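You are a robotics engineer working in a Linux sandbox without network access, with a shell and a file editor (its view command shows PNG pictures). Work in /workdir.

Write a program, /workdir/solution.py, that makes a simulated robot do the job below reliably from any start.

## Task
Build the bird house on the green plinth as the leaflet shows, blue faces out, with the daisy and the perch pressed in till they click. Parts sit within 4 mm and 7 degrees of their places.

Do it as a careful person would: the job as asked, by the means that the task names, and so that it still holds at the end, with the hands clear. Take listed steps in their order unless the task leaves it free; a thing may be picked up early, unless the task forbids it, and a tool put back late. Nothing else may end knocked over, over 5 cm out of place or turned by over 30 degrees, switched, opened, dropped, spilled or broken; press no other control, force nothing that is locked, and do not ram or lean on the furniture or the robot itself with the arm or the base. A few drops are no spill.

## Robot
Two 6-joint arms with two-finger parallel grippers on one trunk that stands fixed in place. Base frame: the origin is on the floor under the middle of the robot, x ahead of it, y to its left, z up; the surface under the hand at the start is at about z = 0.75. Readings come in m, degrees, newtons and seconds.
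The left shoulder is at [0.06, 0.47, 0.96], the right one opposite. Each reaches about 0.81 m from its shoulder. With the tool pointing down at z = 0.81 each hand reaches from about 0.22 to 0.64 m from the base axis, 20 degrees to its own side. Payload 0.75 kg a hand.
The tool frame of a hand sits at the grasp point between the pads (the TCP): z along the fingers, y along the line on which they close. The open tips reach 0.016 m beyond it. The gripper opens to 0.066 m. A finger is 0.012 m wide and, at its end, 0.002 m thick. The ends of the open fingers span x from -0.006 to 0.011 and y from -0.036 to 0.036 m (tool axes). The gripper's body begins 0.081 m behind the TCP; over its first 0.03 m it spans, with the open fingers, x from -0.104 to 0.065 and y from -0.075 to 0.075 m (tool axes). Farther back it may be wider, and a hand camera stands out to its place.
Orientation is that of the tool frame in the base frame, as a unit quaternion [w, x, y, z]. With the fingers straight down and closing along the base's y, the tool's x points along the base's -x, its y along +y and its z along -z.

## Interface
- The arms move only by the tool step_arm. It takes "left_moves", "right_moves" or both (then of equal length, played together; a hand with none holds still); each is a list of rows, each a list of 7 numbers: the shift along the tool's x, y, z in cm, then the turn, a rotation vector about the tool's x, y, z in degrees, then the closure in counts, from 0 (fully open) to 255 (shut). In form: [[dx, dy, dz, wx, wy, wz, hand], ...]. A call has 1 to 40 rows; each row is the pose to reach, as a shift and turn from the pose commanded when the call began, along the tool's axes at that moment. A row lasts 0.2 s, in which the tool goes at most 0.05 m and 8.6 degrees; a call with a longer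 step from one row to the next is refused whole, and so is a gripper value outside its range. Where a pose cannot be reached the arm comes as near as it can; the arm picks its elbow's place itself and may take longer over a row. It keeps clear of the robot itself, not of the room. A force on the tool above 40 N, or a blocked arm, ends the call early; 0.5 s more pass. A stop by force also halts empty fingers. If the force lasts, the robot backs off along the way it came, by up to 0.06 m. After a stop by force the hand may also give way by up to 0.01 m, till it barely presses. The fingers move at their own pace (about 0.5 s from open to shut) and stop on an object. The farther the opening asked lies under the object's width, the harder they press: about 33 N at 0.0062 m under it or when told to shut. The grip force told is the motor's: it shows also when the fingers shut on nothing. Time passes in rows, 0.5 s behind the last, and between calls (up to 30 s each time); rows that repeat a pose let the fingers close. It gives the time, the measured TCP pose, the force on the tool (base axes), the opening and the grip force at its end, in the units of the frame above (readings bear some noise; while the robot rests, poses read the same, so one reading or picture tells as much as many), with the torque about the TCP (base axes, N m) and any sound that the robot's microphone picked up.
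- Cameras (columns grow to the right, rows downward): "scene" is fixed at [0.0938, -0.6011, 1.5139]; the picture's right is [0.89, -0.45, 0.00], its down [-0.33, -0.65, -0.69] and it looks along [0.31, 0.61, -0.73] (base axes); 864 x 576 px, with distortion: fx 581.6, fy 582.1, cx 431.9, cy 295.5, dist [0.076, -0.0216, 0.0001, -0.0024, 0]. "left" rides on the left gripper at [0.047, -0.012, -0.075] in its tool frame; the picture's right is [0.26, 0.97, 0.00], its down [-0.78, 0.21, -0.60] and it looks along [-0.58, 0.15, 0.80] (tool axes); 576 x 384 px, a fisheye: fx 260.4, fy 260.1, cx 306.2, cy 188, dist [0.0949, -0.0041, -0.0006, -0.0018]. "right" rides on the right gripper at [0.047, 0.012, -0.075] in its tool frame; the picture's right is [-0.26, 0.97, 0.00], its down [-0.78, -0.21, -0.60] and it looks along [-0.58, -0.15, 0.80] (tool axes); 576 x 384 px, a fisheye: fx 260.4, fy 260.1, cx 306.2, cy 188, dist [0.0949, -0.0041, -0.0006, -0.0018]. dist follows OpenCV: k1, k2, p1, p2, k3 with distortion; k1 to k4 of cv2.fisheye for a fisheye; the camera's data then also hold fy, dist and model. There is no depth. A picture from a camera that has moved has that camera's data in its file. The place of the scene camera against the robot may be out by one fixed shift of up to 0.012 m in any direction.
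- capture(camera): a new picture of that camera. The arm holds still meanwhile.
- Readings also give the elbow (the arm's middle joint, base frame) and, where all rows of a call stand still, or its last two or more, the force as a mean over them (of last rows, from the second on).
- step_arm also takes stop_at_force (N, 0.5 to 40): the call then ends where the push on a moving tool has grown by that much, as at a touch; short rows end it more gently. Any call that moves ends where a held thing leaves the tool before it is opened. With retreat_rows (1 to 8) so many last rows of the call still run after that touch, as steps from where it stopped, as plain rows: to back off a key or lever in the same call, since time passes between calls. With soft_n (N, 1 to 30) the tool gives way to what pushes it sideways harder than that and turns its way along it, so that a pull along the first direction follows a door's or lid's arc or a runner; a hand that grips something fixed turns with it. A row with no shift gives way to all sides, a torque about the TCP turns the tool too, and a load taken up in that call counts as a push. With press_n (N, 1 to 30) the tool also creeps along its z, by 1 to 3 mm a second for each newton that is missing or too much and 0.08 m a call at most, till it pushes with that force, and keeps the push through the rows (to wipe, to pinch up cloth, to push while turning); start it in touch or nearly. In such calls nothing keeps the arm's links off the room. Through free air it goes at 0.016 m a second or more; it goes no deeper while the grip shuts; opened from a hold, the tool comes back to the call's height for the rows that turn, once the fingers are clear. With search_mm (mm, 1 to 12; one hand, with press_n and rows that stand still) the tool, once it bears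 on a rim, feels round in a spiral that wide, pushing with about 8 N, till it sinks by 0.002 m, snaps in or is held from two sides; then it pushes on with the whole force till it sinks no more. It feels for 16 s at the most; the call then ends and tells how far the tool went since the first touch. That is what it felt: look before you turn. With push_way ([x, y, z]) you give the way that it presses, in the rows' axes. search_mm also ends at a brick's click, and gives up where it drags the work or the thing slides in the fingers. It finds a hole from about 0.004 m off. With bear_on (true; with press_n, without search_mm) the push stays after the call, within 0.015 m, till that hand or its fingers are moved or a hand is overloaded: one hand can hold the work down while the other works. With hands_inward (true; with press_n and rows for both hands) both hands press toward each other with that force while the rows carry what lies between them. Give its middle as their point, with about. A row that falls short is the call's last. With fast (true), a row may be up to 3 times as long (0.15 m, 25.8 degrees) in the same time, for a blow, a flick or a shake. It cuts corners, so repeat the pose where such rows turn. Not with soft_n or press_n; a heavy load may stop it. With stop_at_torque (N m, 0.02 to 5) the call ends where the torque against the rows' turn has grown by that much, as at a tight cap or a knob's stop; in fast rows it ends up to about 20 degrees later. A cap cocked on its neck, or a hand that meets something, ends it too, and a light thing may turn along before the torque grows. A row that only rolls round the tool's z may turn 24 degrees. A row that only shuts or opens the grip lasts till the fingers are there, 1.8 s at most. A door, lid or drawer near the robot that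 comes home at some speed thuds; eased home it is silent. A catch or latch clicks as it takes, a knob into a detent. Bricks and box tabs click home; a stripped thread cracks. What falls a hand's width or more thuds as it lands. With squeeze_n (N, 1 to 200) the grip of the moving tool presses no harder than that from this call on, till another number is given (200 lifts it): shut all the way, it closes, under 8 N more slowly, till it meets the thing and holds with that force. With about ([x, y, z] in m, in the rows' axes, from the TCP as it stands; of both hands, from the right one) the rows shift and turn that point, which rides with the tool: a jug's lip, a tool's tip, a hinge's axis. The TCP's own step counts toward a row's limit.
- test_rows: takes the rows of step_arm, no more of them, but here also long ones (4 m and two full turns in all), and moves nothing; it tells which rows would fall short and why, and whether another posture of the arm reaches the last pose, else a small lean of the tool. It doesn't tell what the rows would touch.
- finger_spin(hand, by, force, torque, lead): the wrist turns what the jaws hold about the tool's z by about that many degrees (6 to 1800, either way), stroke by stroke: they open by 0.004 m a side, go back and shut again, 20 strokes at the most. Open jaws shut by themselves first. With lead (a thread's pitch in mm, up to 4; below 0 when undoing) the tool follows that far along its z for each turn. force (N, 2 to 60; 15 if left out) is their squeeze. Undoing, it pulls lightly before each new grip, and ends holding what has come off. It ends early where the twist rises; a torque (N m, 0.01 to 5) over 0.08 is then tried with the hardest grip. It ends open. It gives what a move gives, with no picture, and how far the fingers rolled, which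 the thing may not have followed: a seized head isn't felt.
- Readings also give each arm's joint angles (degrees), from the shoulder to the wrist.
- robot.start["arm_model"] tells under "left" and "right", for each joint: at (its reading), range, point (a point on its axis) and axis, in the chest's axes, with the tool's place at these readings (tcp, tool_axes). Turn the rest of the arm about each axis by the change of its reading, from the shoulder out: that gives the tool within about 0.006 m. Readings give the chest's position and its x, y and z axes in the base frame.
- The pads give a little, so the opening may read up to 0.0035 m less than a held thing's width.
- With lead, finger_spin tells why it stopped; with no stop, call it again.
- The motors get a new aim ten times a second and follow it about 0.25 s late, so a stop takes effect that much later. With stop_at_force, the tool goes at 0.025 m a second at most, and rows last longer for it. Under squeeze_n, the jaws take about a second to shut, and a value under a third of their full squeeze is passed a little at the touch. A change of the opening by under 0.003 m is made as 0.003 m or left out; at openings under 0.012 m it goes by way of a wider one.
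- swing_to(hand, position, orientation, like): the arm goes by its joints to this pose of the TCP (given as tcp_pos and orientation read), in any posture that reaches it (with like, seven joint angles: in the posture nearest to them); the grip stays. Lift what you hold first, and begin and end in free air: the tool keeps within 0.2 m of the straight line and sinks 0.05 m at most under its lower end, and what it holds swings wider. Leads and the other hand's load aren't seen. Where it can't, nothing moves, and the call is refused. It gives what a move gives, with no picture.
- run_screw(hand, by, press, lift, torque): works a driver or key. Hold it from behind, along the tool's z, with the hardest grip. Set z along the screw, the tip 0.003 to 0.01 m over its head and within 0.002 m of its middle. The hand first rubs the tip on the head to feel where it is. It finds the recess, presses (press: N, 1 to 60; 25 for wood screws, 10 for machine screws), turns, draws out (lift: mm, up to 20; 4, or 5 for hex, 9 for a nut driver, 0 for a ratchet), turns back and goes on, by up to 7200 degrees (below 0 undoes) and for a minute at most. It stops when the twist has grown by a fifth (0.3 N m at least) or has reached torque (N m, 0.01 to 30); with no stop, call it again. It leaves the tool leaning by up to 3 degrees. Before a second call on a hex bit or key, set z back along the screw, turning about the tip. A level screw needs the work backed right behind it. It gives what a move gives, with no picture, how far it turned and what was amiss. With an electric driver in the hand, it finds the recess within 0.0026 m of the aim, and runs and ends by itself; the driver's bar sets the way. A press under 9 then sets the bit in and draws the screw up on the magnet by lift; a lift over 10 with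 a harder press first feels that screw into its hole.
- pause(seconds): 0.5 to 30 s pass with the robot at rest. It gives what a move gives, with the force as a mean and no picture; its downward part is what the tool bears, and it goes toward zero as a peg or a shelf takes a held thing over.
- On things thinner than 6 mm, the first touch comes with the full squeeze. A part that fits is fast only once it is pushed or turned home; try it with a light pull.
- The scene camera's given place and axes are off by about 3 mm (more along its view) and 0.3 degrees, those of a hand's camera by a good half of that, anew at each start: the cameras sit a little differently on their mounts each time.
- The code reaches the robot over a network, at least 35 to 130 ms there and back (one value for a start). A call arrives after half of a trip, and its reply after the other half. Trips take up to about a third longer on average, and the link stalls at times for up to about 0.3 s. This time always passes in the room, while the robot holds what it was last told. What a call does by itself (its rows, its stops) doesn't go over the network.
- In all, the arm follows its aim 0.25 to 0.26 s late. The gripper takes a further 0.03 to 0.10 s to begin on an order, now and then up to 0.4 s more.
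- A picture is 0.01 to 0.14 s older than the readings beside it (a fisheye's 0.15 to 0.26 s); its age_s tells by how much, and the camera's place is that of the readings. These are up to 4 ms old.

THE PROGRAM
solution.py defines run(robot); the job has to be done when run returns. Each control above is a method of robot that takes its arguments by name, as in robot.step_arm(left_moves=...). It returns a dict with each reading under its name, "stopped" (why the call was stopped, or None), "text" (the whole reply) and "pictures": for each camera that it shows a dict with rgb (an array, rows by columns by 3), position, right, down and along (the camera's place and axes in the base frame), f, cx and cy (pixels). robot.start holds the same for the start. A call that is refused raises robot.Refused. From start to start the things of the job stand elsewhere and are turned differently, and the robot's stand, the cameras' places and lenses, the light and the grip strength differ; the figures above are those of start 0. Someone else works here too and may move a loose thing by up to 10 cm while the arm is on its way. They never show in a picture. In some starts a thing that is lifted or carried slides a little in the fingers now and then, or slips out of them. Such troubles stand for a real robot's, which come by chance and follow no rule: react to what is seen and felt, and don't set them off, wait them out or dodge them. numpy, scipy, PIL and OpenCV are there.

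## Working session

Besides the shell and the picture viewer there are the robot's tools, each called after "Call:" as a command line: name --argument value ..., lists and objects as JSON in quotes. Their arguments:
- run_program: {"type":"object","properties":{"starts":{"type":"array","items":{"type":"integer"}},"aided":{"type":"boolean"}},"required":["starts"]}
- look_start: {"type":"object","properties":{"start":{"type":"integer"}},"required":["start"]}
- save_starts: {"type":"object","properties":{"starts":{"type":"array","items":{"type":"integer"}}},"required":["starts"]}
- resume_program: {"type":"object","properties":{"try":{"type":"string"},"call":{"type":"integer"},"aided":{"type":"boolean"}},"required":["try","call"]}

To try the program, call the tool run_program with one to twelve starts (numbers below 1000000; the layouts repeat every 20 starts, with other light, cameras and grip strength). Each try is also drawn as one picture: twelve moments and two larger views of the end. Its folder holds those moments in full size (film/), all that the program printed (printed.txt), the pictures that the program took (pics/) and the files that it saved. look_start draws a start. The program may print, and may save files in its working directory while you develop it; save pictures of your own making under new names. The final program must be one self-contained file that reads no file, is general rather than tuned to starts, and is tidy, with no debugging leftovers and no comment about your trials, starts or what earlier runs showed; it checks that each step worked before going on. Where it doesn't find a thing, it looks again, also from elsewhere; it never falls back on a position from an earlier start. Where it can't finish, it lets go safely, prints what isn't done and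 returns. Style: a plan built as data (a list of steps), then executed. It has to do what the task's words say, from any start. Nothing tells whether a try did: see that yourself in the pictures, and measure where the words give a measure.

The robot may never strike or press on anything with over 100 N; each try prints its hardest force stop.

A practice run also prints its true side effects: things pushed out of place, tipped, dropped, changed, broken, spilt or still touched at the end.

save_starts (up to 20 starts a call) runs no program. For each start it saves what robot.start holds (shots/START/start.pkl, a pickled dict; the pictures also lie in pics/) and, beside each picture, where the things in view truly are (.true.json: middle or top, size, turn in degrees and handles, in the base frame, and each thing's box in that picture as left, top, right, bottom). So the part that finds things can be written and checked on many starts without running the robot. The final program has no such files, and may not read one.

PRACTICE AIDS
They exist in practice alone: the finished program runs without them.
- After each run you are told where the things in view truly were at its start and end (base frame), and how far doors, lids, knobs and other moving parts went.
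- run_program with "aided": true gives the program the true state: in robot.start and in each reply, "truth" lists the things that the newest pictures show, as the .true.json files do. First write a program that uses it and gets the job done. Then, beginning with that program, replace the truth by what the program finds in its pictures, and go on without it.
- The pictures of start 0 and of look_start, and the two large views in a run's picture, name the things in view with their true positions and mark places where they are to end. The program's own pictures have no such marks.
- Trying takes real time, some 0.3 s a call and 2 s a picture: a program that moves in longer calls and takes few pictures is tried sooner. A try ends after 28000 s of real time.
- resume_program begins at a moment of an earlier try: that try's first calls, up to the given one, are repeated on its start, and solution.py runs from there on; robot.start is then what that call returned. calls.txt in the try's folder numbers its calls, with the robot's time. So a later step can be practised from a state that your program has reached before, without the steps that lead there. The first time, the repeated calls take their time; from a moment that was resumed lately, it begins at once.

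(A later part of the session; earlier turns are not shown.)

```bash
cd /workdir; cat src/50_linkage.py src/60_arm.py src/65_planning.py
```

```text
# ------------------------------------------------------------------------------ the arms' geometry

UPPER_ARM, FOREARM, HAND = np.array([0.05955, 0, 0.3]), 0.3, 0.1997
JOINT_AXES = np.array([Z, Y, Y, Z, Y, Z])
JOINT_PLACES = np.array([0 * Z, 0 * Z, UPPER_ARM, FOREARM * Z, 0 * Z, HAND * Z])
# The working range keeps off the joints' stops, the stretched elbow and the straight wrist.
LOWEST = np.array([-150, -80, 32, -150, 14, -166]) * DEG
HIGHEST = np.array([150, 62, 165, 150, 119, 166]) * DEG
WIDEST = 0.066


def draw_finger(side):
    """A finger in the tool's frame, with its pad in the plane y = 0."""
    blade = [(16, 0, 8, 0, 2), (6, -5, 11, 0, 6.5), (-42, -23, 21, 1.5, 26), (-56, -24, 21, 2.5, 26)]
    root = [(-37, 0, 22, 2, 24), (-46, -24, 29, 2, 26), (-56, -24, 27, 3, 26), (-74, -20, 21, 4, 26)]
    finger = Shape(5)
    for sections in (blade, root):
        finger.solid(np.array([(x, side * y, z) for z, *xy in sections for x, y in product(xy[:2], xy[2:])]))
    return finger.done()


def draw_palm(side):
    palm = Shape(12).block(rectangle(0, 0, 42, 152), -100, -73).block(rectangle(-12, 0, 52, 44), -138, -86)
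    return palm.block(rectangle(-70, 0, 68, 44), -143, -104).block(rectangle(44, 15 * side, 44, 24), -95, -71).done()


FINGERS = draw_finger(1), draw_finger(-1)
WRIST = Shape(18).block(rectangle(0, 0, 58, 58), -22, 66).done()
LOWER_LINK = Shape(22).block(rectangle(0, 0, 60, 64), -30, 300).done()
UPPER_LINK = Shape(30).block(rectangle(15, 0, 100, 80), -100, 330).done()


class Linkage:
    """An arm's kinematics, and how its joints truly stand for what they read."""

    def __init__(self, belief, shoulder):
        self.belief, self.shoulder = belief, np.array(shoulder)
        self.palm = draw_palm(-np.sign(shoulder[1]))
        self.read = np.zeros(6)
        self.errors = np.zeros(12)
        self.index = belief.enlist(self, np.r_[np.full(6, 2.0), 0, 0.1, 0.1, 0.3, 0.3, 0] * DEG)

    def links(self, joints):
        """The frame after each joint; the last is the tool's."""
        T, frames = shift(self.shoulder), []
        for i, (axis, place) in enumerate(zip(JOINT_AXES, JOINT_PLACES)):
            T = T @ shift(place) @ turn(axis, joints[..., i])
            frames.append(T)
        return frames

    def tool(self, joints):
        return self.links(joints)[-1]

    def solve(self, T):
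        """The joint angles for tool poses, NaN where the wrist is out of reach."""
        x, y, z = np.moveaxis(T[..., :3, 3] - HAND * T[..., :3, 2] - self.shoulder, -1, 0)
        upper, kink = length(UPPER_ARM), np.arctan2(UPPER_ARM[0], UPPER_ARM[2])
        cosine = (x * x + y * y + z * z - upper ** 2 - FOREARM ** 2) / (2 * upper * FOREARM)
        bend = np.arccos(np.clip(cosine, -1, 1))
        waist = np.arctan2(y, x)
        lift = np.arctan2(np.hypot(x, y), z) - np.arctan2(FOREARM * np.sin(bend), upper + FOREARM * np.cos(bend))
        W = turn(Y, -lift - bend) @ turn(Z, -waist) @ T
        joints = np.stack([waist, lift - kink, bend + kink, np.arctan2(W[..., 1, 2], W[..., 0, 2]),
                           np.arccos(W[..., 2, 2].clip(-1, 1)), np.arctan2(W[..., 2, 1], -W[..., 2, 0])], -1)
        return np.where((np.abs(cosine) < 1)[..., None], joints, np.nan)

    def screws(self, joints):
        """The twist about the base frame's origin that each joint gives, in columns."""
        return np.array([adjoint(T)[:, 3:] @ axis for T, axis in zip(self.links(joints), JOINT_AXES)]).T

    def weight(self, joints):
        """The torque that the arm's weight puts on each joint."""
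        frames, torques = self.links(joints), np.zeros(np.shape(joints))
        for link, place, newtons in ((1, UPPER_ARM / 2, 8), (2, FOREARM * Z / 2, 8), (5, -0.11 * Z, 9)):
            centre = carry(frames[link], place[None])[..., 0, :]
            for i, T in enumerate(frames[:link + 1]):
                torques[..., i] += (np.cross(centre - T[..., :3, 3], -newtons * Z) * (T[..., :3, :3] @ JOINT_AXES[i])).sum(-1)
        return torques

    def excess(self, joints):
        """How far the joints stand beyond their readings: each has an offset, and bends under weight."""
        return self.errors[:6] + self.errors[6:] * self.weight(joints)

    def note(self, T):
        self.read = self.solve(T)
        self.effects = np.c_[np.eye(6), np.diag(self.weight(self.read))]

    def joints(self):
        return self.read + self.effects @ self.errors

    def pose(self):
        return self.tool(self.joints())

    def jacobian(self):
        rows = np.zeros((6, len(self.belief.covariance)))
        rows[:, self.index] = self.screws(self.joints()) @ self.effects
        return rows

    def correct(self, step):
        self.errors = self.errors + step

    def hand_pieces(self, T, opening):
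        return [(self.palm, T)] + [(finger, T @ shift(side * opening / 2 * Y))
                                   for finger, side in zip(FINGERS, (1, -1))]

    def pieces(self, joints, opening):
        """The arm's shapes with their poses."""
        frames = self.links(joints)
        return self.hand_pieces(frames[5], opening) + [
            (WRIST, frames[4]), (LOWER_LINK, frames[2]), (UPPER_LINK, frames[1])]
# ------------------------------------------------------------------------------------ moving an arm

JOINT_STIFFNESS = np.array([43, 265, 227, 10.4, 37.1, 10.4])
FRICTION_LAG = np.array([0.11, 0.58, 0.38, 0.12, 0.12, 0.16]) * DEG
SAG_PER_TORQUE = np.array([0, 0.13, 0.12, 0.63, 0.32, 0]) * DEG
MODEL_ERROR = spread(0.7, 0.15)
PAD = np.array([3, 0, 6]) * MM


class Arm:
    """One arm: its readings, its command, and the estimated frames of its hand and camera.

    The joints are springs with friction. Commands lead the way by what the friction holds back, and
    lie beyond the wanted pose by what it takes to push.
    """

    def __init__(self, robot, belief, name):
        self.robot, self.name, start = robot, name, robot.start
        self.linkage = Linkage(belief, np.add(start["arm_model"][name]["point"][1], start["chest position"]))
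        self.hand = Frame(belief, self.linkage, SAME, MODEL_ERROR)
        self.cast = None
        self.lens = View(start["pictures"][name], np.zeros(2))
        self.closure = 0
        self.load = None
        self.trim = np.zeros(6)
        self.note(start)
        self.command = self.reading
        mount = inverse(self.reading) @ camera_reading(start["pictures"][name])
        self.camera = Frame(belief, self.hand, mount, spread([1.2, 1.2, 2.2], 0.2))

    def note(self, reply):
        """Takes in a reply's readings. What was learnt of the hand's local error fades as it travels."""
        before, self.reply = self.linkage.read, reply
        self.reading = pose(Rotation.from_quat(np.roll(reply[f"{self.name}_orientation"], -1)).as_matrix(),
                            reply[f"{self.name}_tcp_pos"])
        self.opening = reply[f"{self.name}_width"]
        self.linkage.note(self.reading)
        travel = length(self.linkage.read - before)
        kept = np.exp(-travel / (40 * DEG)) * (0.97 if travel > 0.2 * DEG else 0.995)
        self.hand.local = motion(kept * twist(self.hand.local))
        self.hand.fade(kept)
        self.hand.loosen(MODEL_ERROR * np.sqrt(1 - kept ** 2))

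    def joints(self):
        return self.linkage.solve(self.hand.pose())

    def pieces(self):
        return self.linkage.pieces(self.joints(), self.opening)

    def anchor(self):
        """Makes the commanded pose a known one; rows count from it."""
        self.command = self.linkage.tool(self.holding(self.linkage.read))
        quaternion = np.roll(Rotation.from_matrix(self.command[:3, :3]).as_quat(), 1)
        self.note(self.robot.swing_to(hand=self.name, position=self.command[:3, 3].tolist(),
                                      orientation=quaternion.tolist(), like=self.reply[f"{self.name}_joint angles"]))

    def send(self, aims, **options):
        """Commands joint angles, a row each, with rows added where the steps are too long."""
        poses = [self.command]
        for T in self.linkage.tool(np.array(aims)):
            way, angle = apart(poses[-1], T)
            poses += list(between(poses[-1], T, int(max(way / 0.048, angle / (8.4 * DEG))) + 1))
        for chunk in np.array_split(poses[1:], (len(poses) + 19) // 21):
            steps = twist(inverse(self.command) @ chunk)
            rows = np.c_[steps[:, :3] * 100, steps[:, 3:] / DEG].tolist()
            self.note(self.robot.step_arm(**{f"{self.name}_moves": [[*r, self.closure] for r in rows]}, **options))
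            self.command = chunk[-1]
            if self.reply["stopped"] or "out of reach" in self.reply["text"]:
                self.command = self.reading
                raise Trouble(f"the {self.name} arm was held up: {self.reply['stopped'] or 'out of reach'}")

    def to_readings(self, joints):
        """What the joints will read when they truly stand so."""
        joints = self.linkage.solve(self.linkage.tool(joints) @ inverse(self.hand.local))
        return joints - self.linkage.excess(joints - self.linkage.excess(joints))

    def holding(self, readings):
        """The command that holds the joints at these readings."""
        return readings - SAG_PER_TORQUE * self.linkage.weight(readings) + self.trim

    def give(self, joints, force, point):
        """How far the command has to lie beyond the joints for a force at a point."""
        return self.linkage.screws(joints).T @ np.r_[force, np.cross(point, force)] / JOINT_STIFFNESS

    def follow(self, joints, push=0.0, relax=True):
        """Goes through true joint angles, a row each, and comes to rest. A push is given as from give."""
        if not np.isfinite(joints).all():
            raise Trouble(f"the {self.name} arm does not reach that far")
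        wanted = self.to_readings(joints)
        lag, aims = np.zeros(6), []
        for q, step in zip(wanted, np.diff(wanted, axis=0, prepend=[self.linkage.read])):
            lag = np.clip(lag + 12 * step, -FRICTION_LAG, FRICTION_LAG)
            aims.append(self.holding(q) + lag)
        aims = np.array(aims) + push
        self.send([*aims, aims[-1], aims[-1], *([self.holding(wanted[-1])] if relax else [])])
        return wanted[-1] - self.linkage.read

    def line(self, T, step=0.015):
        """True joint angles along the straight way to a hand pose."""
        way, angle = apart(self.hand.pose(), T)
        return self.linkage.solve(between(self.hand.pose(), T, int(max(way, angle * 0.15) / step) + 1))

    def move(self, T, step=0.015, within=np.inf, point=PAD):
        """Goes straight to a hand pose, and corrects until a point of the hand is near enough."""
        left = self.follow(self.line(T, step))
        for _ in range(4):
            if apart(self.hand.pose(), T, point)[0] < within:
                break
            self.trim += 0.7 * np.clip(left, -0.4 * DEG, 0.4 * DEG)
            left = self.follow(self.line(T))

    def set_opening(self, opening):
        self.closure = int(np.clip(round(255 * (1 - opening / WIDEST)), 0, 255))
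        self.send([self.linkage.solve(self.command)] * 4)
# ---------------------------------------------------------------------------------- clear passages

FAR = 0.03
TABLE = Shape(500).block(rectangle(700, 0, 1000, 2400), -150, 0).done()
UNSEEN = Shape(500).block(rectangle(700, 0, 1000, 2400), 700, 940).block(rectangle(900, 0, 700, 2400), 700, 1050).done()
PEDESTAL = Shape(200).block(rectangle(-15, 0, 150, 150), -400, -20).done()


def clearance(movers, obstacles):
    """The least gap, up to FAR, between (shape, stack of poses) pairs and (shape, pose) pairs."""
    count = max(len(poses) for _, poses in movers)
    gaps = np.full(count, FAR)
    for (shape, poses), (obstacle, T) in product(movers, obstacles):
        relative = np.broadcast_to(inverse(T) @ poses, (count, 4, 4))
        coarse = max(0, shape.spacing - 6) * 0.4 * MM
        rough = obstacle.distance(carry(relative, shape.middle[None]))[:, 0] - shape.radius - coarse
        near = np.nonzero((rough < gaps) & (gaps > -2 * MM))[0]
        for part in np.array_split(near, len(near) // 200 + 1):
            points = carry(relative[part], shape.skin)
            close = length(points - obstacle.middle) < obstacle.radius + FAR
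            distances = np.full(close.shape, FAR + coarse)
            distances[close] = obstacle.distance(points[close])
            gaps[part] = np.minimum(gaps[part], distances.min(1, initial=np.inf) - coarse)
    return gaps


def strain(joints):
    """How awkward postures are; infinite outside the working range."""
    room = np.nan_to_num(np.minimum(joints - LOWEST, HIGHEST - joints), nan=-1)
    cost = np.exp(-np.abs(room) / (12 * DEG)).sum(-1) + 0.3 * np.nan_to_num(joints[..., 3]) ** 2
    return np.where((room > 0).all(-1), cost, np.inf)


class Passage:
    """The room that one arm has among obstacles. A load is a (shape, pose in the hand) pair."""

    def __init__(self, arm, obstacles, opening, load=None):
        self.linkage, self.obstacles, self.opening, self.load = arm.linkage, obstacles, opening, load

    def gaps(self, joints):
        gaps = np.full(len(joints), -np.inf)
        able = np.isfinite(joints).all(1)
        if able.any():
            *hand, wrist, lower, upper = self.linkage.pieces(joints[able], self.opening)
            if self.load:
                hand.append((self.load[0], hand[0][1] @ self.load[1]))
            own = [lower, upper, (PEDESTAL, shift(self.linkage.shoulder))]
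            gaps[able] = np.minimum(clearance([*hand, wrist, lower], self.obstacles), clearance(hand, own) + 0.012)
        return gaps

    def steps(self, start, end, way=0.035, angle=7.5 * DEG):
        """Joint angles from start to end, without start, so that the tool's steps stay short."""
        poses = self.linkage.tool(np.linspace(start, end, 9))
        ways, angles = apart(poses[:-1], poses[1:])
        return np.linspace(start, end, int(8 * max(ways.max() / way, angles.max() / angle)) + 2)[1:]

    def route(self, start, end, dice, margin=0.018):
        """A clear way in joint space, straight or by way of one or two other postures."""
        ends = self.gaps(np.array([start, end]))

        def clear(*corners):
            joints = np.concatenate([self.steps(a, b, 0.015, 4 * DEG) for a, b in zip(corners, corners[1:])])
            near = [gap - 2 * MM + 0.03 * length(joints - q) for gap, q in zip(ends, (start, end))]
            return (self.gaps(joints) > np.minimum(margin, np.minimum(*near))).all()

        def detours(q, scatter):
            lifted = self.linkage.solve(shift(np.outer([0.05, 0.1, 0.16], Z)) @ self.linkage.tool(q))
            joints = np.r_[lifted, q + dice.normal(size=(60, 6)) * scatter * DEG]
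            joints = joints[np.isfinite(strain(joints))]
            return joints[self.gaps(joints) > margin]

        def corners():
            yield start, end
            for scatter in (15, 30, 50):
                middles = np.r_[detours((start + end) / 2, scatter), detours(start, scatter), detours(end, scatter)]
                middles = middles[np.argsort(length(middles - start) + length(middles - end))]
                from_start, to_end = [], []
                for q in middles[:40]:
                    leaves, arrives = clear(start, q), clear(q, end)
                    if leaves and arrives:
                        yield start, q, end
                    from_start += [q] * int(leaves)
                    to_end += [q] * int(arrives)
                yield from ((start, a, b, end) for a, b in product(from_start[:6], to_end[:6]))

        for way in corners():
            if clear(*way):
                return np.concatenate([self.steps(a, b) for a, b in zip(way, way[1:])])
        return None
```

```bash
cd /workdir; cat src/70_scene.py src/72_search.py src/74_survey.py
```

```text
# --------------------------------------------------------------------------------------- the scene

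PARKED = np.array([0, -32, 128, 0, 70, 0]) * DEG
ROUGH = ("leaflet", "lamp")
SIGHT = unit(np.array([0, -0.33, 1]))


class Thing(Frame):
    def __init__(self, belief, kind):
        super().__init__(belief)
        self.kind, self.shape = kind, SHAPES[kind]
        self.known = False

    def put(self, parent, T, deviations, axes=None):
        super().put(parent, T, deviations, axes)
        self.known = True

    def middle(self):
        return carry(self.pose(), self.shape.middle[None])[0]


class Photo:
    """A view that is kept for later, with the posture that it was taken in."""

    def __init__(self, scene, arm, view):
        self.arm, self.view, self.read = arm, view, arm.linkage.read
        self.matches = {}
        eye = inverse(arm.camera.pose())
        self.hands = [(shape, eye @ T, grown) for shape, T, grown in scene.hands_in_sight(arm, arm.hand.pose())]

    def shows(self, thing):
        return bool(self.matches.get(thing) and self.matches[thing].good)

    def sight(self, screens):
        linkage = self.arm.linkage
        eye = inverse(linkage.tool(self.read + linkage.excess(self.read)) @ self.arm.camera.local)
        return self.view, eye, [(shape, eye @ T, grown) for shape, T, grown in screens] + self.hands


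class Scene:
    """The arms and the things on the table, as far as the pictures have shown them."""

    def __init__(self, robot):
        self.robot, self.belief = robot, Belief()
        self.arms = [Arm(robot, self.belief, name) for name in ("left", "right")]
        self.table = Frame(self.belief, None, shift(TABLE_HEIGHT * Z), spread([0, 0, 2], 0))
        self.things = []
        self.unseen = [(UNSEEN, SAME)]
        self.dice = np.random.default_rng(0)

    def add(self, kind):
        self.things.append(Thing(self.belief, kind))
        return self.things[-1]

    def all(self, kind):
        return [thing for thing in self.things if thing.kind == kind]

    def other(self, arm):
        return self.arms[arm is self.arms[0]]

    def fixtures(self, *left_out):
        """What stands on the table, and the table itself."""
        return [(thing.shape, thing.pose()) for thing in self.things if thing.known and thing not in left_out
                and not any(thing is arm.load for arm in self.arms)] + [(TABLE, self.table.pose())] + self.unseen

    def passage(self, arm, *left_out):
        other = self.other(arm)
        carried = [(other.load.shape, other.load.pose())] if other.load not in (None, *left_out) else []
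        return Passage(arm, self.fixtures(*left_out) + other.pieces() + carried, arm.opening,
                       arm.load and (arm.load.shape, arm.load.local))

    def go(self, arm, joints):
        way = self.passage(arm).route(arm.joints(), joints, self.dice)
        if way is None:
            raise Trouble(f"the {arm.name} arm has no clear way")
        arm.follow(way)

    def park(self, arm):
        if length(arm.joints() - PARKED) > 5 * DEG:
            self.go(arm, PARKED)

    def in_sight(self, *left_out):
        """The known things as screens: (shape, pose, by how much it is grown)."""
        return [(thing.shape, thing.pose(), -0.3 * MM) for thing in self.things if thing.known and thing not in left_out]

    def hands_in_sight(self, arm, hand):
        pieces = arm.linkage.hand_pieces(hand, arm.opening)[1:] + self.other(arm).pieces()
        return [(shape, T, 1.5 * MM) for shape, T in pieces]

    def screens(self, arm, thing, hand=None):
        """Everything that may hide a thing from an arm's camera, now or from another pose of the hand."""
        hand = arm.hand.pose() if hand is None else hand
        screens = self.in_sight(thing, arm.load) + self.hands_in_sight(arm, hand)
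        if arm.load not in (None, thing):
            screens.append((arm.load.shape, hand @ arm.load.local, -0.3 * MM))
        eye = inverse(hand @ arm.camera.local)
        return [(shape, eye @ T, grown) for shape, T, grown in screens]

    def face(self, arm, point, distance, things=(), before=(), places=None):
        """Brings a camera to where it sees things or places about a point well, in a direction unlike those before."""
        count, dice = 4000, self.dice
        toward = unit(dice.normal(size=(count, 3)) * [1, 1, 0.6] - 1.2 * Z)
        across = unit(np.cross(toward, dice.normal(size=(count, 3))))
        eyes = pose(np.stack([across, np.cross(toward, across), toward], -1),
                    point - toward * distance * dice.uniform(0.9, 1.25, (count, 1)))
        sights = unit(SIGHT + dice.normal(size=(count, 3)) * [0.15, 0.05, 0])
        joints = arm.linkage.solve(eyes @ turn(np.cross(sights, Z)) @ inverse(arm.camera.local))
        cost = strain(joints) + 0.25 * length(joints - arm.joints()) + 1.5 * toward[:, 2]
        cost += sum(3 * np.exp((toward @ direction - 1) / 0.08) for direction in before)
        best = np.argsort(cost)[:min(300, np.isfinite(cost).sum())]
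        best = best[self.passage(arm).gaps(joints[best]) > 0.025][:14]
        for i, thing in product(best, things):
            hand = arm.linkage.tool(joints[i])
            M = inverse(hand @ arm.camera.local) @ thing.pose()
            seen = arm.lens.outline(thing.shape, M, self.screens(arm, thing, hand), gap=8)[0]
            cost[i] -= 1.5 * np.log(3 + np.exp(-length(carry(thing.pose(), seen) - point) / 0.1).sum())
        for i in () if places is None else best:
            hand = arm.linkage.tool(joints[i])
            seen = arm.lens.visible(carry(inverse(hand @ arm.camera.local), places), self.screens(arm, None, hand))
            cost[i] -= 5 * seen.mean()
        for i in best[np.argsort(cost[best])][:3]:
            way = self.passage(arm).route(arm.joints(), joints[i], dice)
            if way is not None:
                arm.follow(way)
                return toward[i]
        raise Trouble(f"the {arm.name} camera finds no place to look from")

    def observe(self, arm, things=None):
        """Takes a picture, and tracks the given things in it, or else all that have exact shapes."""
        photo = Photo(self, arm, View(self.robot.capture(camera=arm.name)["pictures"][arm.name], arm.cast))
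        things = [thing for thing in self.things if thing.kind not in ROUGH] if things is None else things
        photo.matches = {thing: self.track(photo.view, arm, thing) for thing in things if thing.known}
        return photo

    def track(self, view, arm, thing):
        """Fits a thing near where it is expected; the filter learns from a good fit."""
        expected, _, covariance = self.belief.relation(arm.camera, thing)
        screens = self.screens(arm, thing)
        points = view.outline(thing.shape, expected, screens, gap=8)[0]
        if len(points) < 8:
            return None
        covariance = covariance + np.diag(spread(0.02, 0.01) ** 2)
        guesses = expected @ motion(self.dice.multivariate_normal(np.zeros(6), covariance, 1500))
        pixels = view.project(carry(guesses[:40], points))
        blur = np.percentile(length(pixels.std(0)), 80)
        starts = [expected] + ([*shortlist(thing.shape, guesses, [(view, SAME, screens)], 4, 0.003 + 0.04 * thing.shape.size)] if blur > 2.5 else [])
        reaches = (5, 3.5, 2.5, 2) if blur > 1.2 else (3, 2)
        match = max((view.fit(thing.shape, M, expected, covariance, screens, reaches) for M in starts),
                    key=lambda m: m.score)
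        if match.good:
            self.belief.update(arm.camera, thing, match.pose, match.information, match.gradient)
        return match
# -------------------------------------------------------------------------------- looking for things

def lying(height, *turns):
    return [shift(height * MM * Z) @ T for T in turns]


QUARTERS = turn(Z, np.arange(4) * 90 * DEG)
# How each loose part can rest on a level surface, and after how many degrees it looks the same.
RESTS = {
    "roof": ([SAME], 180),
    "daisy": ([SAME, *lying(17, turn(X, np.pi))], 45),
    "perch": (lying(7.7, UPRIGHT), 360),
    "post": ([SAME, *lying(11, *UPRIGHT @ QUARTERS)], 360),
    **{kind: (lying(3, UPRIGHT, UPRIGHT.T), 360) for kind in ("wall", "plain gable", "drilled gable", "fence")},
}
PERCH_BLOCK = shift(np.array([120, -66, 16]) * MM)
TABLE_EDGE = 0.2
LEVEL = np.array([1, 1, 0.01, 0.01, 0.01, 1])


def ground(scene, thing, centre, reach, step):
    """A grid of the places within reach of a centre where a thing could lie."""
    xy = centre[:2] + np.array([*product(*(np.arange(-r, r, step) for r in np.broadcast_to(reach, 2)))])
    places = np.c_[xy, np.full(len(xy), scene.table.pose()[2, 3])]
    heights, tops = np.arange(1, 40, 2) * MM, np.zeros(len(xy))
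    for other in scene.things if thing.kind in RESTS else ():
        if other.known and other is not thing:
            gaps = other.shape.distance(carry(inverse(other.pose()), places[:, None] + heights[:, None] * Z))
            tops = np.maximum(tops, ((gaps < 0.005 * (other.kind in ROUGH)) * (heights + MM)).max(1))
    return (places + tops[:, None] * Z)[tops < 0.035]


def resting_poses(scene, thing, centre, reach):
    """The ways in which a thing may rest within reach of a centre, and how far off the best may be."""
    rests, period = RESTS.get(thing.kind, ([SAME], 360))
    step = 0.003 + 0.06 * thing.shape.size
    angle = min(15 * DEG, 1.5 * step / thing.shape.size)
    centred = [shift(-carry(T, thing.shape.middle[None])[0] * [1, 1, 0]) @ T for T in rests]
    turns = (turn(Z, np.arange(0, period * DEG, angle))[:, None] @ np.array(centred)).reshape(-1, 4, 4)
    poses = (shift(ground(scene, thing, centre, reach, step))[:, None] @ turns).reshape(-1, 4, 4)
    deviations = np.r_[step / 2, step / 2, 0.002, 8 * DEG, 8 * DEG, angle / 2]
    return poses, deviations * (1 if thing.kind in RESTS else LEVEL)


def axes_of(shape, T):
    """The base frame's axes, at the middle of a shape."""
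    return shift(carry(T, shape.middle[None])[..., 0, :])


def evidence(shape, T, deviations, sights):
    """Fits a shape near pose T in several pictures: the total score, and the poses of the good fits."""
    into = adjoint(inverse(T) @ axes_of(shape, T))
    covariance = into * np.square(deviations + spread(1.5, 0.4)) @ into.T
    fits = [(view.fit(shape, eye @ T, eye @ T, covariance, screens, (5, 3.5, 2.5, 2)), eye) for view, eye, screens in sights]
    good = sorted((fit for fit in fits if fit[0].good), key=lambda fit: -fit[0].score)
    return sum(match.score for match, _ in fits), [inverse(eye) @ match.pose for match, eye in good]


def search(scene, thing, photos, centre, reach, shape=None):
    """The places where pictures seem to show a thing at rest, as (score, good fits), the best first."""
    shape = shape or thing.shape
    poses, deviations = resting_poses(scene, thing, centre, reach)
    sights = [photo.sight(scene.in_sight(thing)) for photo in photos]

    def scatter(poses):
        axes = axes_of(shape, poses)
        return axes @ motion(scene.dice.normal(size=(len(poses), 6)) * deviations) @ inverse(axes) @ poses

    count = 24 if shape.size < 0.1 else 8
    guesses = [*shortlist(shape, poses, sights, count, 0.012 + 0.03 * shape.size, scatter)]
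    guesses += [board.pose() @ PERCH_BLOCK for board in scene.all("right board") if thing.kind == "perch"]
    places = []
    for score, fits in sorted((evidence(shape, T, deviations, sights) for T in guesses), key=lambda find: -find[0]):
        if fits and all(apart(fits[0], other[0], shape.middle)[0] > shape.size for _, other in places):
            places.append((score, fits))
    return places


def set_down(scene, thing, T, doubt=3):
    """Notes that a thing rests at about pose T. A loose part may lie askew on an edge."""
    if thing.kind in RESTS:
        thing.put(scene.table, T, spread(doubt, doubt * 0.05 / thing.shape.size), axes_of(thing.shape, T))
    else:
        flat = shift([*T[:2, 3], scene.table.pose()[2, 3]]) @ turn(Z, heading(T))
        thing.put(scene.table, flat, spread(doubt, doubt / 2) * LEVEL)


def look_round(scene, point, distance, count, things=(), arm=None, places=None):
    """Pictures from several sides of things or places about a point, by default with the nearer arm."""
    arm, before, photos = arm or scene.arms[int(point[1] < 0)], [], []
    scene.park(scene.other(arm))
    for _ in range(count):
        before.append(scene.face(arm, point, distance, things, before, places))
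        photos.append(scene.observe(arm))
    return photos


def look_further(scene, thing, photos, centre, reach):
    """Pictures of the places that the pictures so far show least."""
    places = ground(scene, thing, centre, reach, 0.02) + 0.008 * Z
    places = places[places[:, 0] > TABLE_EDGE]
    shown = np.zeros(len(places))
    for view, eye, screens in (photo.sight(scene.in_sight(thing)) for photo in photos):
        points = carry(eye, places)
        shown += view.visible(points, screens) * np.minimum(1, (0.27 / length(points)) ** 2)
    near = length(places[:, None] - places) < 0.08
    need = 0.4 ** shown * np.exp(-length(places[:, :2] - centre[:2]) / np.max(reach))
    best = np.argmax(near @ need * scene.dice.uniform(0.7, 1, len(places)))
    wanted = scene.dice.choice(places, 60, p=need * near[best] / (need @ near[best]))
    return look_round(scene, wanted.mean(0), 0.16 + 1.5 * thing.shape.size ** 2 / 0.1, 2, places=wanted)


def locate(scene, thing, centre, reach, photos=(), shape=None):
    """Finds a thing on the table, if need be with more pictures. A small one is then seen from close by."""
    photos, thing.known, refuted = list(photos), False, []
    for attempt in range(8):
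        if attempt or not photos:
            photos += look_further(scene, thing, photos, centre, reach)
        for score, fits in search(scene, thing, photos[-8:], centre, reach, shape)[:2]:
            middle = carry(fits[0], thing.shape.middle[None])[0]
            if thing.kind in RESTS and score > 3 and all(length(middle - place) > 0.02 for place in refuted):
                close = look_round(scene, middle, 0.11 + thing.shape.size, 3, places=carry(fits[0], thing.shape.spots[::8]))
                score, fits = (search(scene, thing, close, middle, 0.015) or [(0, [])])[0]
                refuted.append(middle)
            elif thing.kind in RESTS:
                continue
            if score > 8 and len(fits) > 1:
                return set_down(scene, thing, fits[0])
    raise Trouble(f"the {thing.kind} is nowhere to be seen")
# ------------------------------------------------------------------------------------ the first look

def at(x, y, z, degrees=0):
    return shift(np.array([x, y, z]) * MM) @ turn(Z, degrees * DEG)


WORKPLACE = np.array([0.4, 0, TABLE_HEIGHT])
PANELS = ("wall", "wall", "drilled gable", "plain gable")
RACKS = {"left board": [("post", at(*xy, 13)) for xy in POST_RACK] + [("wall", at(*xy, 13)) for xy in PANEL_RACK],
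         "right board": [("fence", at(*xy, 13)) for xy in FENCE_RACK]}


def calibrate(scene, arm, plinth):
    """Learns the arm's errors and the light's hue from views of the plinth, which is found on the way."""
    before, photos = [], []
    for attempt in range(10):
        point = plinth.middle() if plinth.known else WORKPLACE + scene.dice.normal(size=3) * [0.02, 0.04, 0] * attempt
        before.append(scene.face(arm, point, 0.36, [plinth] * plinth.known, before[-3:]))
        photo = scene.observe(arm)
        if not plinth.known:
            for score, fits in search(scene, plinth, [photo], point, 0.2)[:1]:
                if score > 7:
                    set_down(scene, plinth, fits[0], doubt=25)
                    photo.matches[plinth] = scene.track(photo.view, arm, plinth)
        if photo.shows(plinth) and photo.matches[plinth].edges > 120:
            cells = photo.view.patches(plinth.shape, photo.matches[plinth].pose, scene.screens(arm, plinth))[0]
            arm.cast = np.median(photo.view.hues[cells], axis=0) - PAINTS[GREEN][:2]
            photos.append(photo)
        if len(photos) == 3:
            return photos
    raise Trouble(f"the {arm.name} camera does not see the plinth")


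def tell_apart(scene, photos, board, parts, places, turns):
    """Settles which of the parts stands at which place of a rack, and which way round."""
    scores = {}
    for (i, place), kind in product(enumerate(places), {part.kind for part in parts}):
        sights = [photo.sight(scene.in_sight(parts[i])) for photo in photos]
        tries = [(evidence(SHAPES[kind], board.pose() @ place @ T, spread(0.5, 1.5), sights)[0], T) for T in turns]
        scores[i, kind] = max(tries, key=lambda scored: scored[0])
    best = max(permutations(parts), key=lambda order: sum(scores[i, part.kind][0] for i, part in enumerate(order)))
    for i, part in enumerate(best):
        part.put(board, board.pose() @ places[i] @ scores[i, part.kind][1], spread(0.5, [2.5, 1, 1]))


def survey(scene):
    """Finds the plinth, then everything around it."""
    plinth, (left, right), photos = scene.add("plinth"), scene.arms, {}
    for arm in scene.arms:
        arm.anchor()
    for arm, side in ((left, 1), (right, -1)):
        scene.park(scene.other(arm))
        photos[arm] = calibrate(scene, arm, plinth)
        photos[arm] += look_round(scene, plinth.middle() + 0.28 * side * Y, 0.36, 3, arm=arm)
    photos[right] += look_round(scene, plinth.middle() + [0.13, -0.45, 0], 0.4, 2, arm=right)
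    centre, boards = plinth.middle(), {}
    locate(scene, scene.add("roof"), centre - 0.25 * Y, 0.2, photos[right])
    for arm, side, (kind, rack) in zip(scene.arms, (1, -1), RACKS.items()):
        board = boards[arm] = scene.add(kind)
        laden = board.shape.joined([(SHAPES[kind], T) for kind, T in rack])
        locate(scene, board, centre + 0.28 * side * Y, 0.13, photos[arm], laden)
        for (kind, T), panel in zip(rack, PANELS * 2):
            scene.add(panel if kind == "wall" else kind).put(board, board.pose() @ T, spread(0.5, [2.5, 1, 1]))
    for kind, offset in (("leaflet", (0.25, -0.23, 0)), ("lamp", (0.2, -0.55, 0))):
        thing = scene.add(kind)
        for _, fits in search(scene, thing, photos[right], centre + offset, 0.15)[:1]:
            set_down(scene, thing, fits[0])
    scene.unseen = []
    for kind, reach in (("daisy", 0.2), ("perch", 0.22)):
        locate(scene, scene.add(kind), boards[right].middle() - 0.06 * Y, reach, photos[right][-6:])
    board, places = boards[left], [T for _, T in RACKS["left board"]]
    parts = [thing for thing in scene.things if thing.parent is board]
    for which, turns in ((slice(0, 4), QUARTERS), (slice(4, 8), QUARTERS[::2])):
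        middle = np.mean([part.middle() for part in parts[which]], axis=0)
        close = look_round(scene, middle, 0.2, 3, parts[which], left)
        tell_apart(scene, close, board, parts[which], places[which], turns)
```

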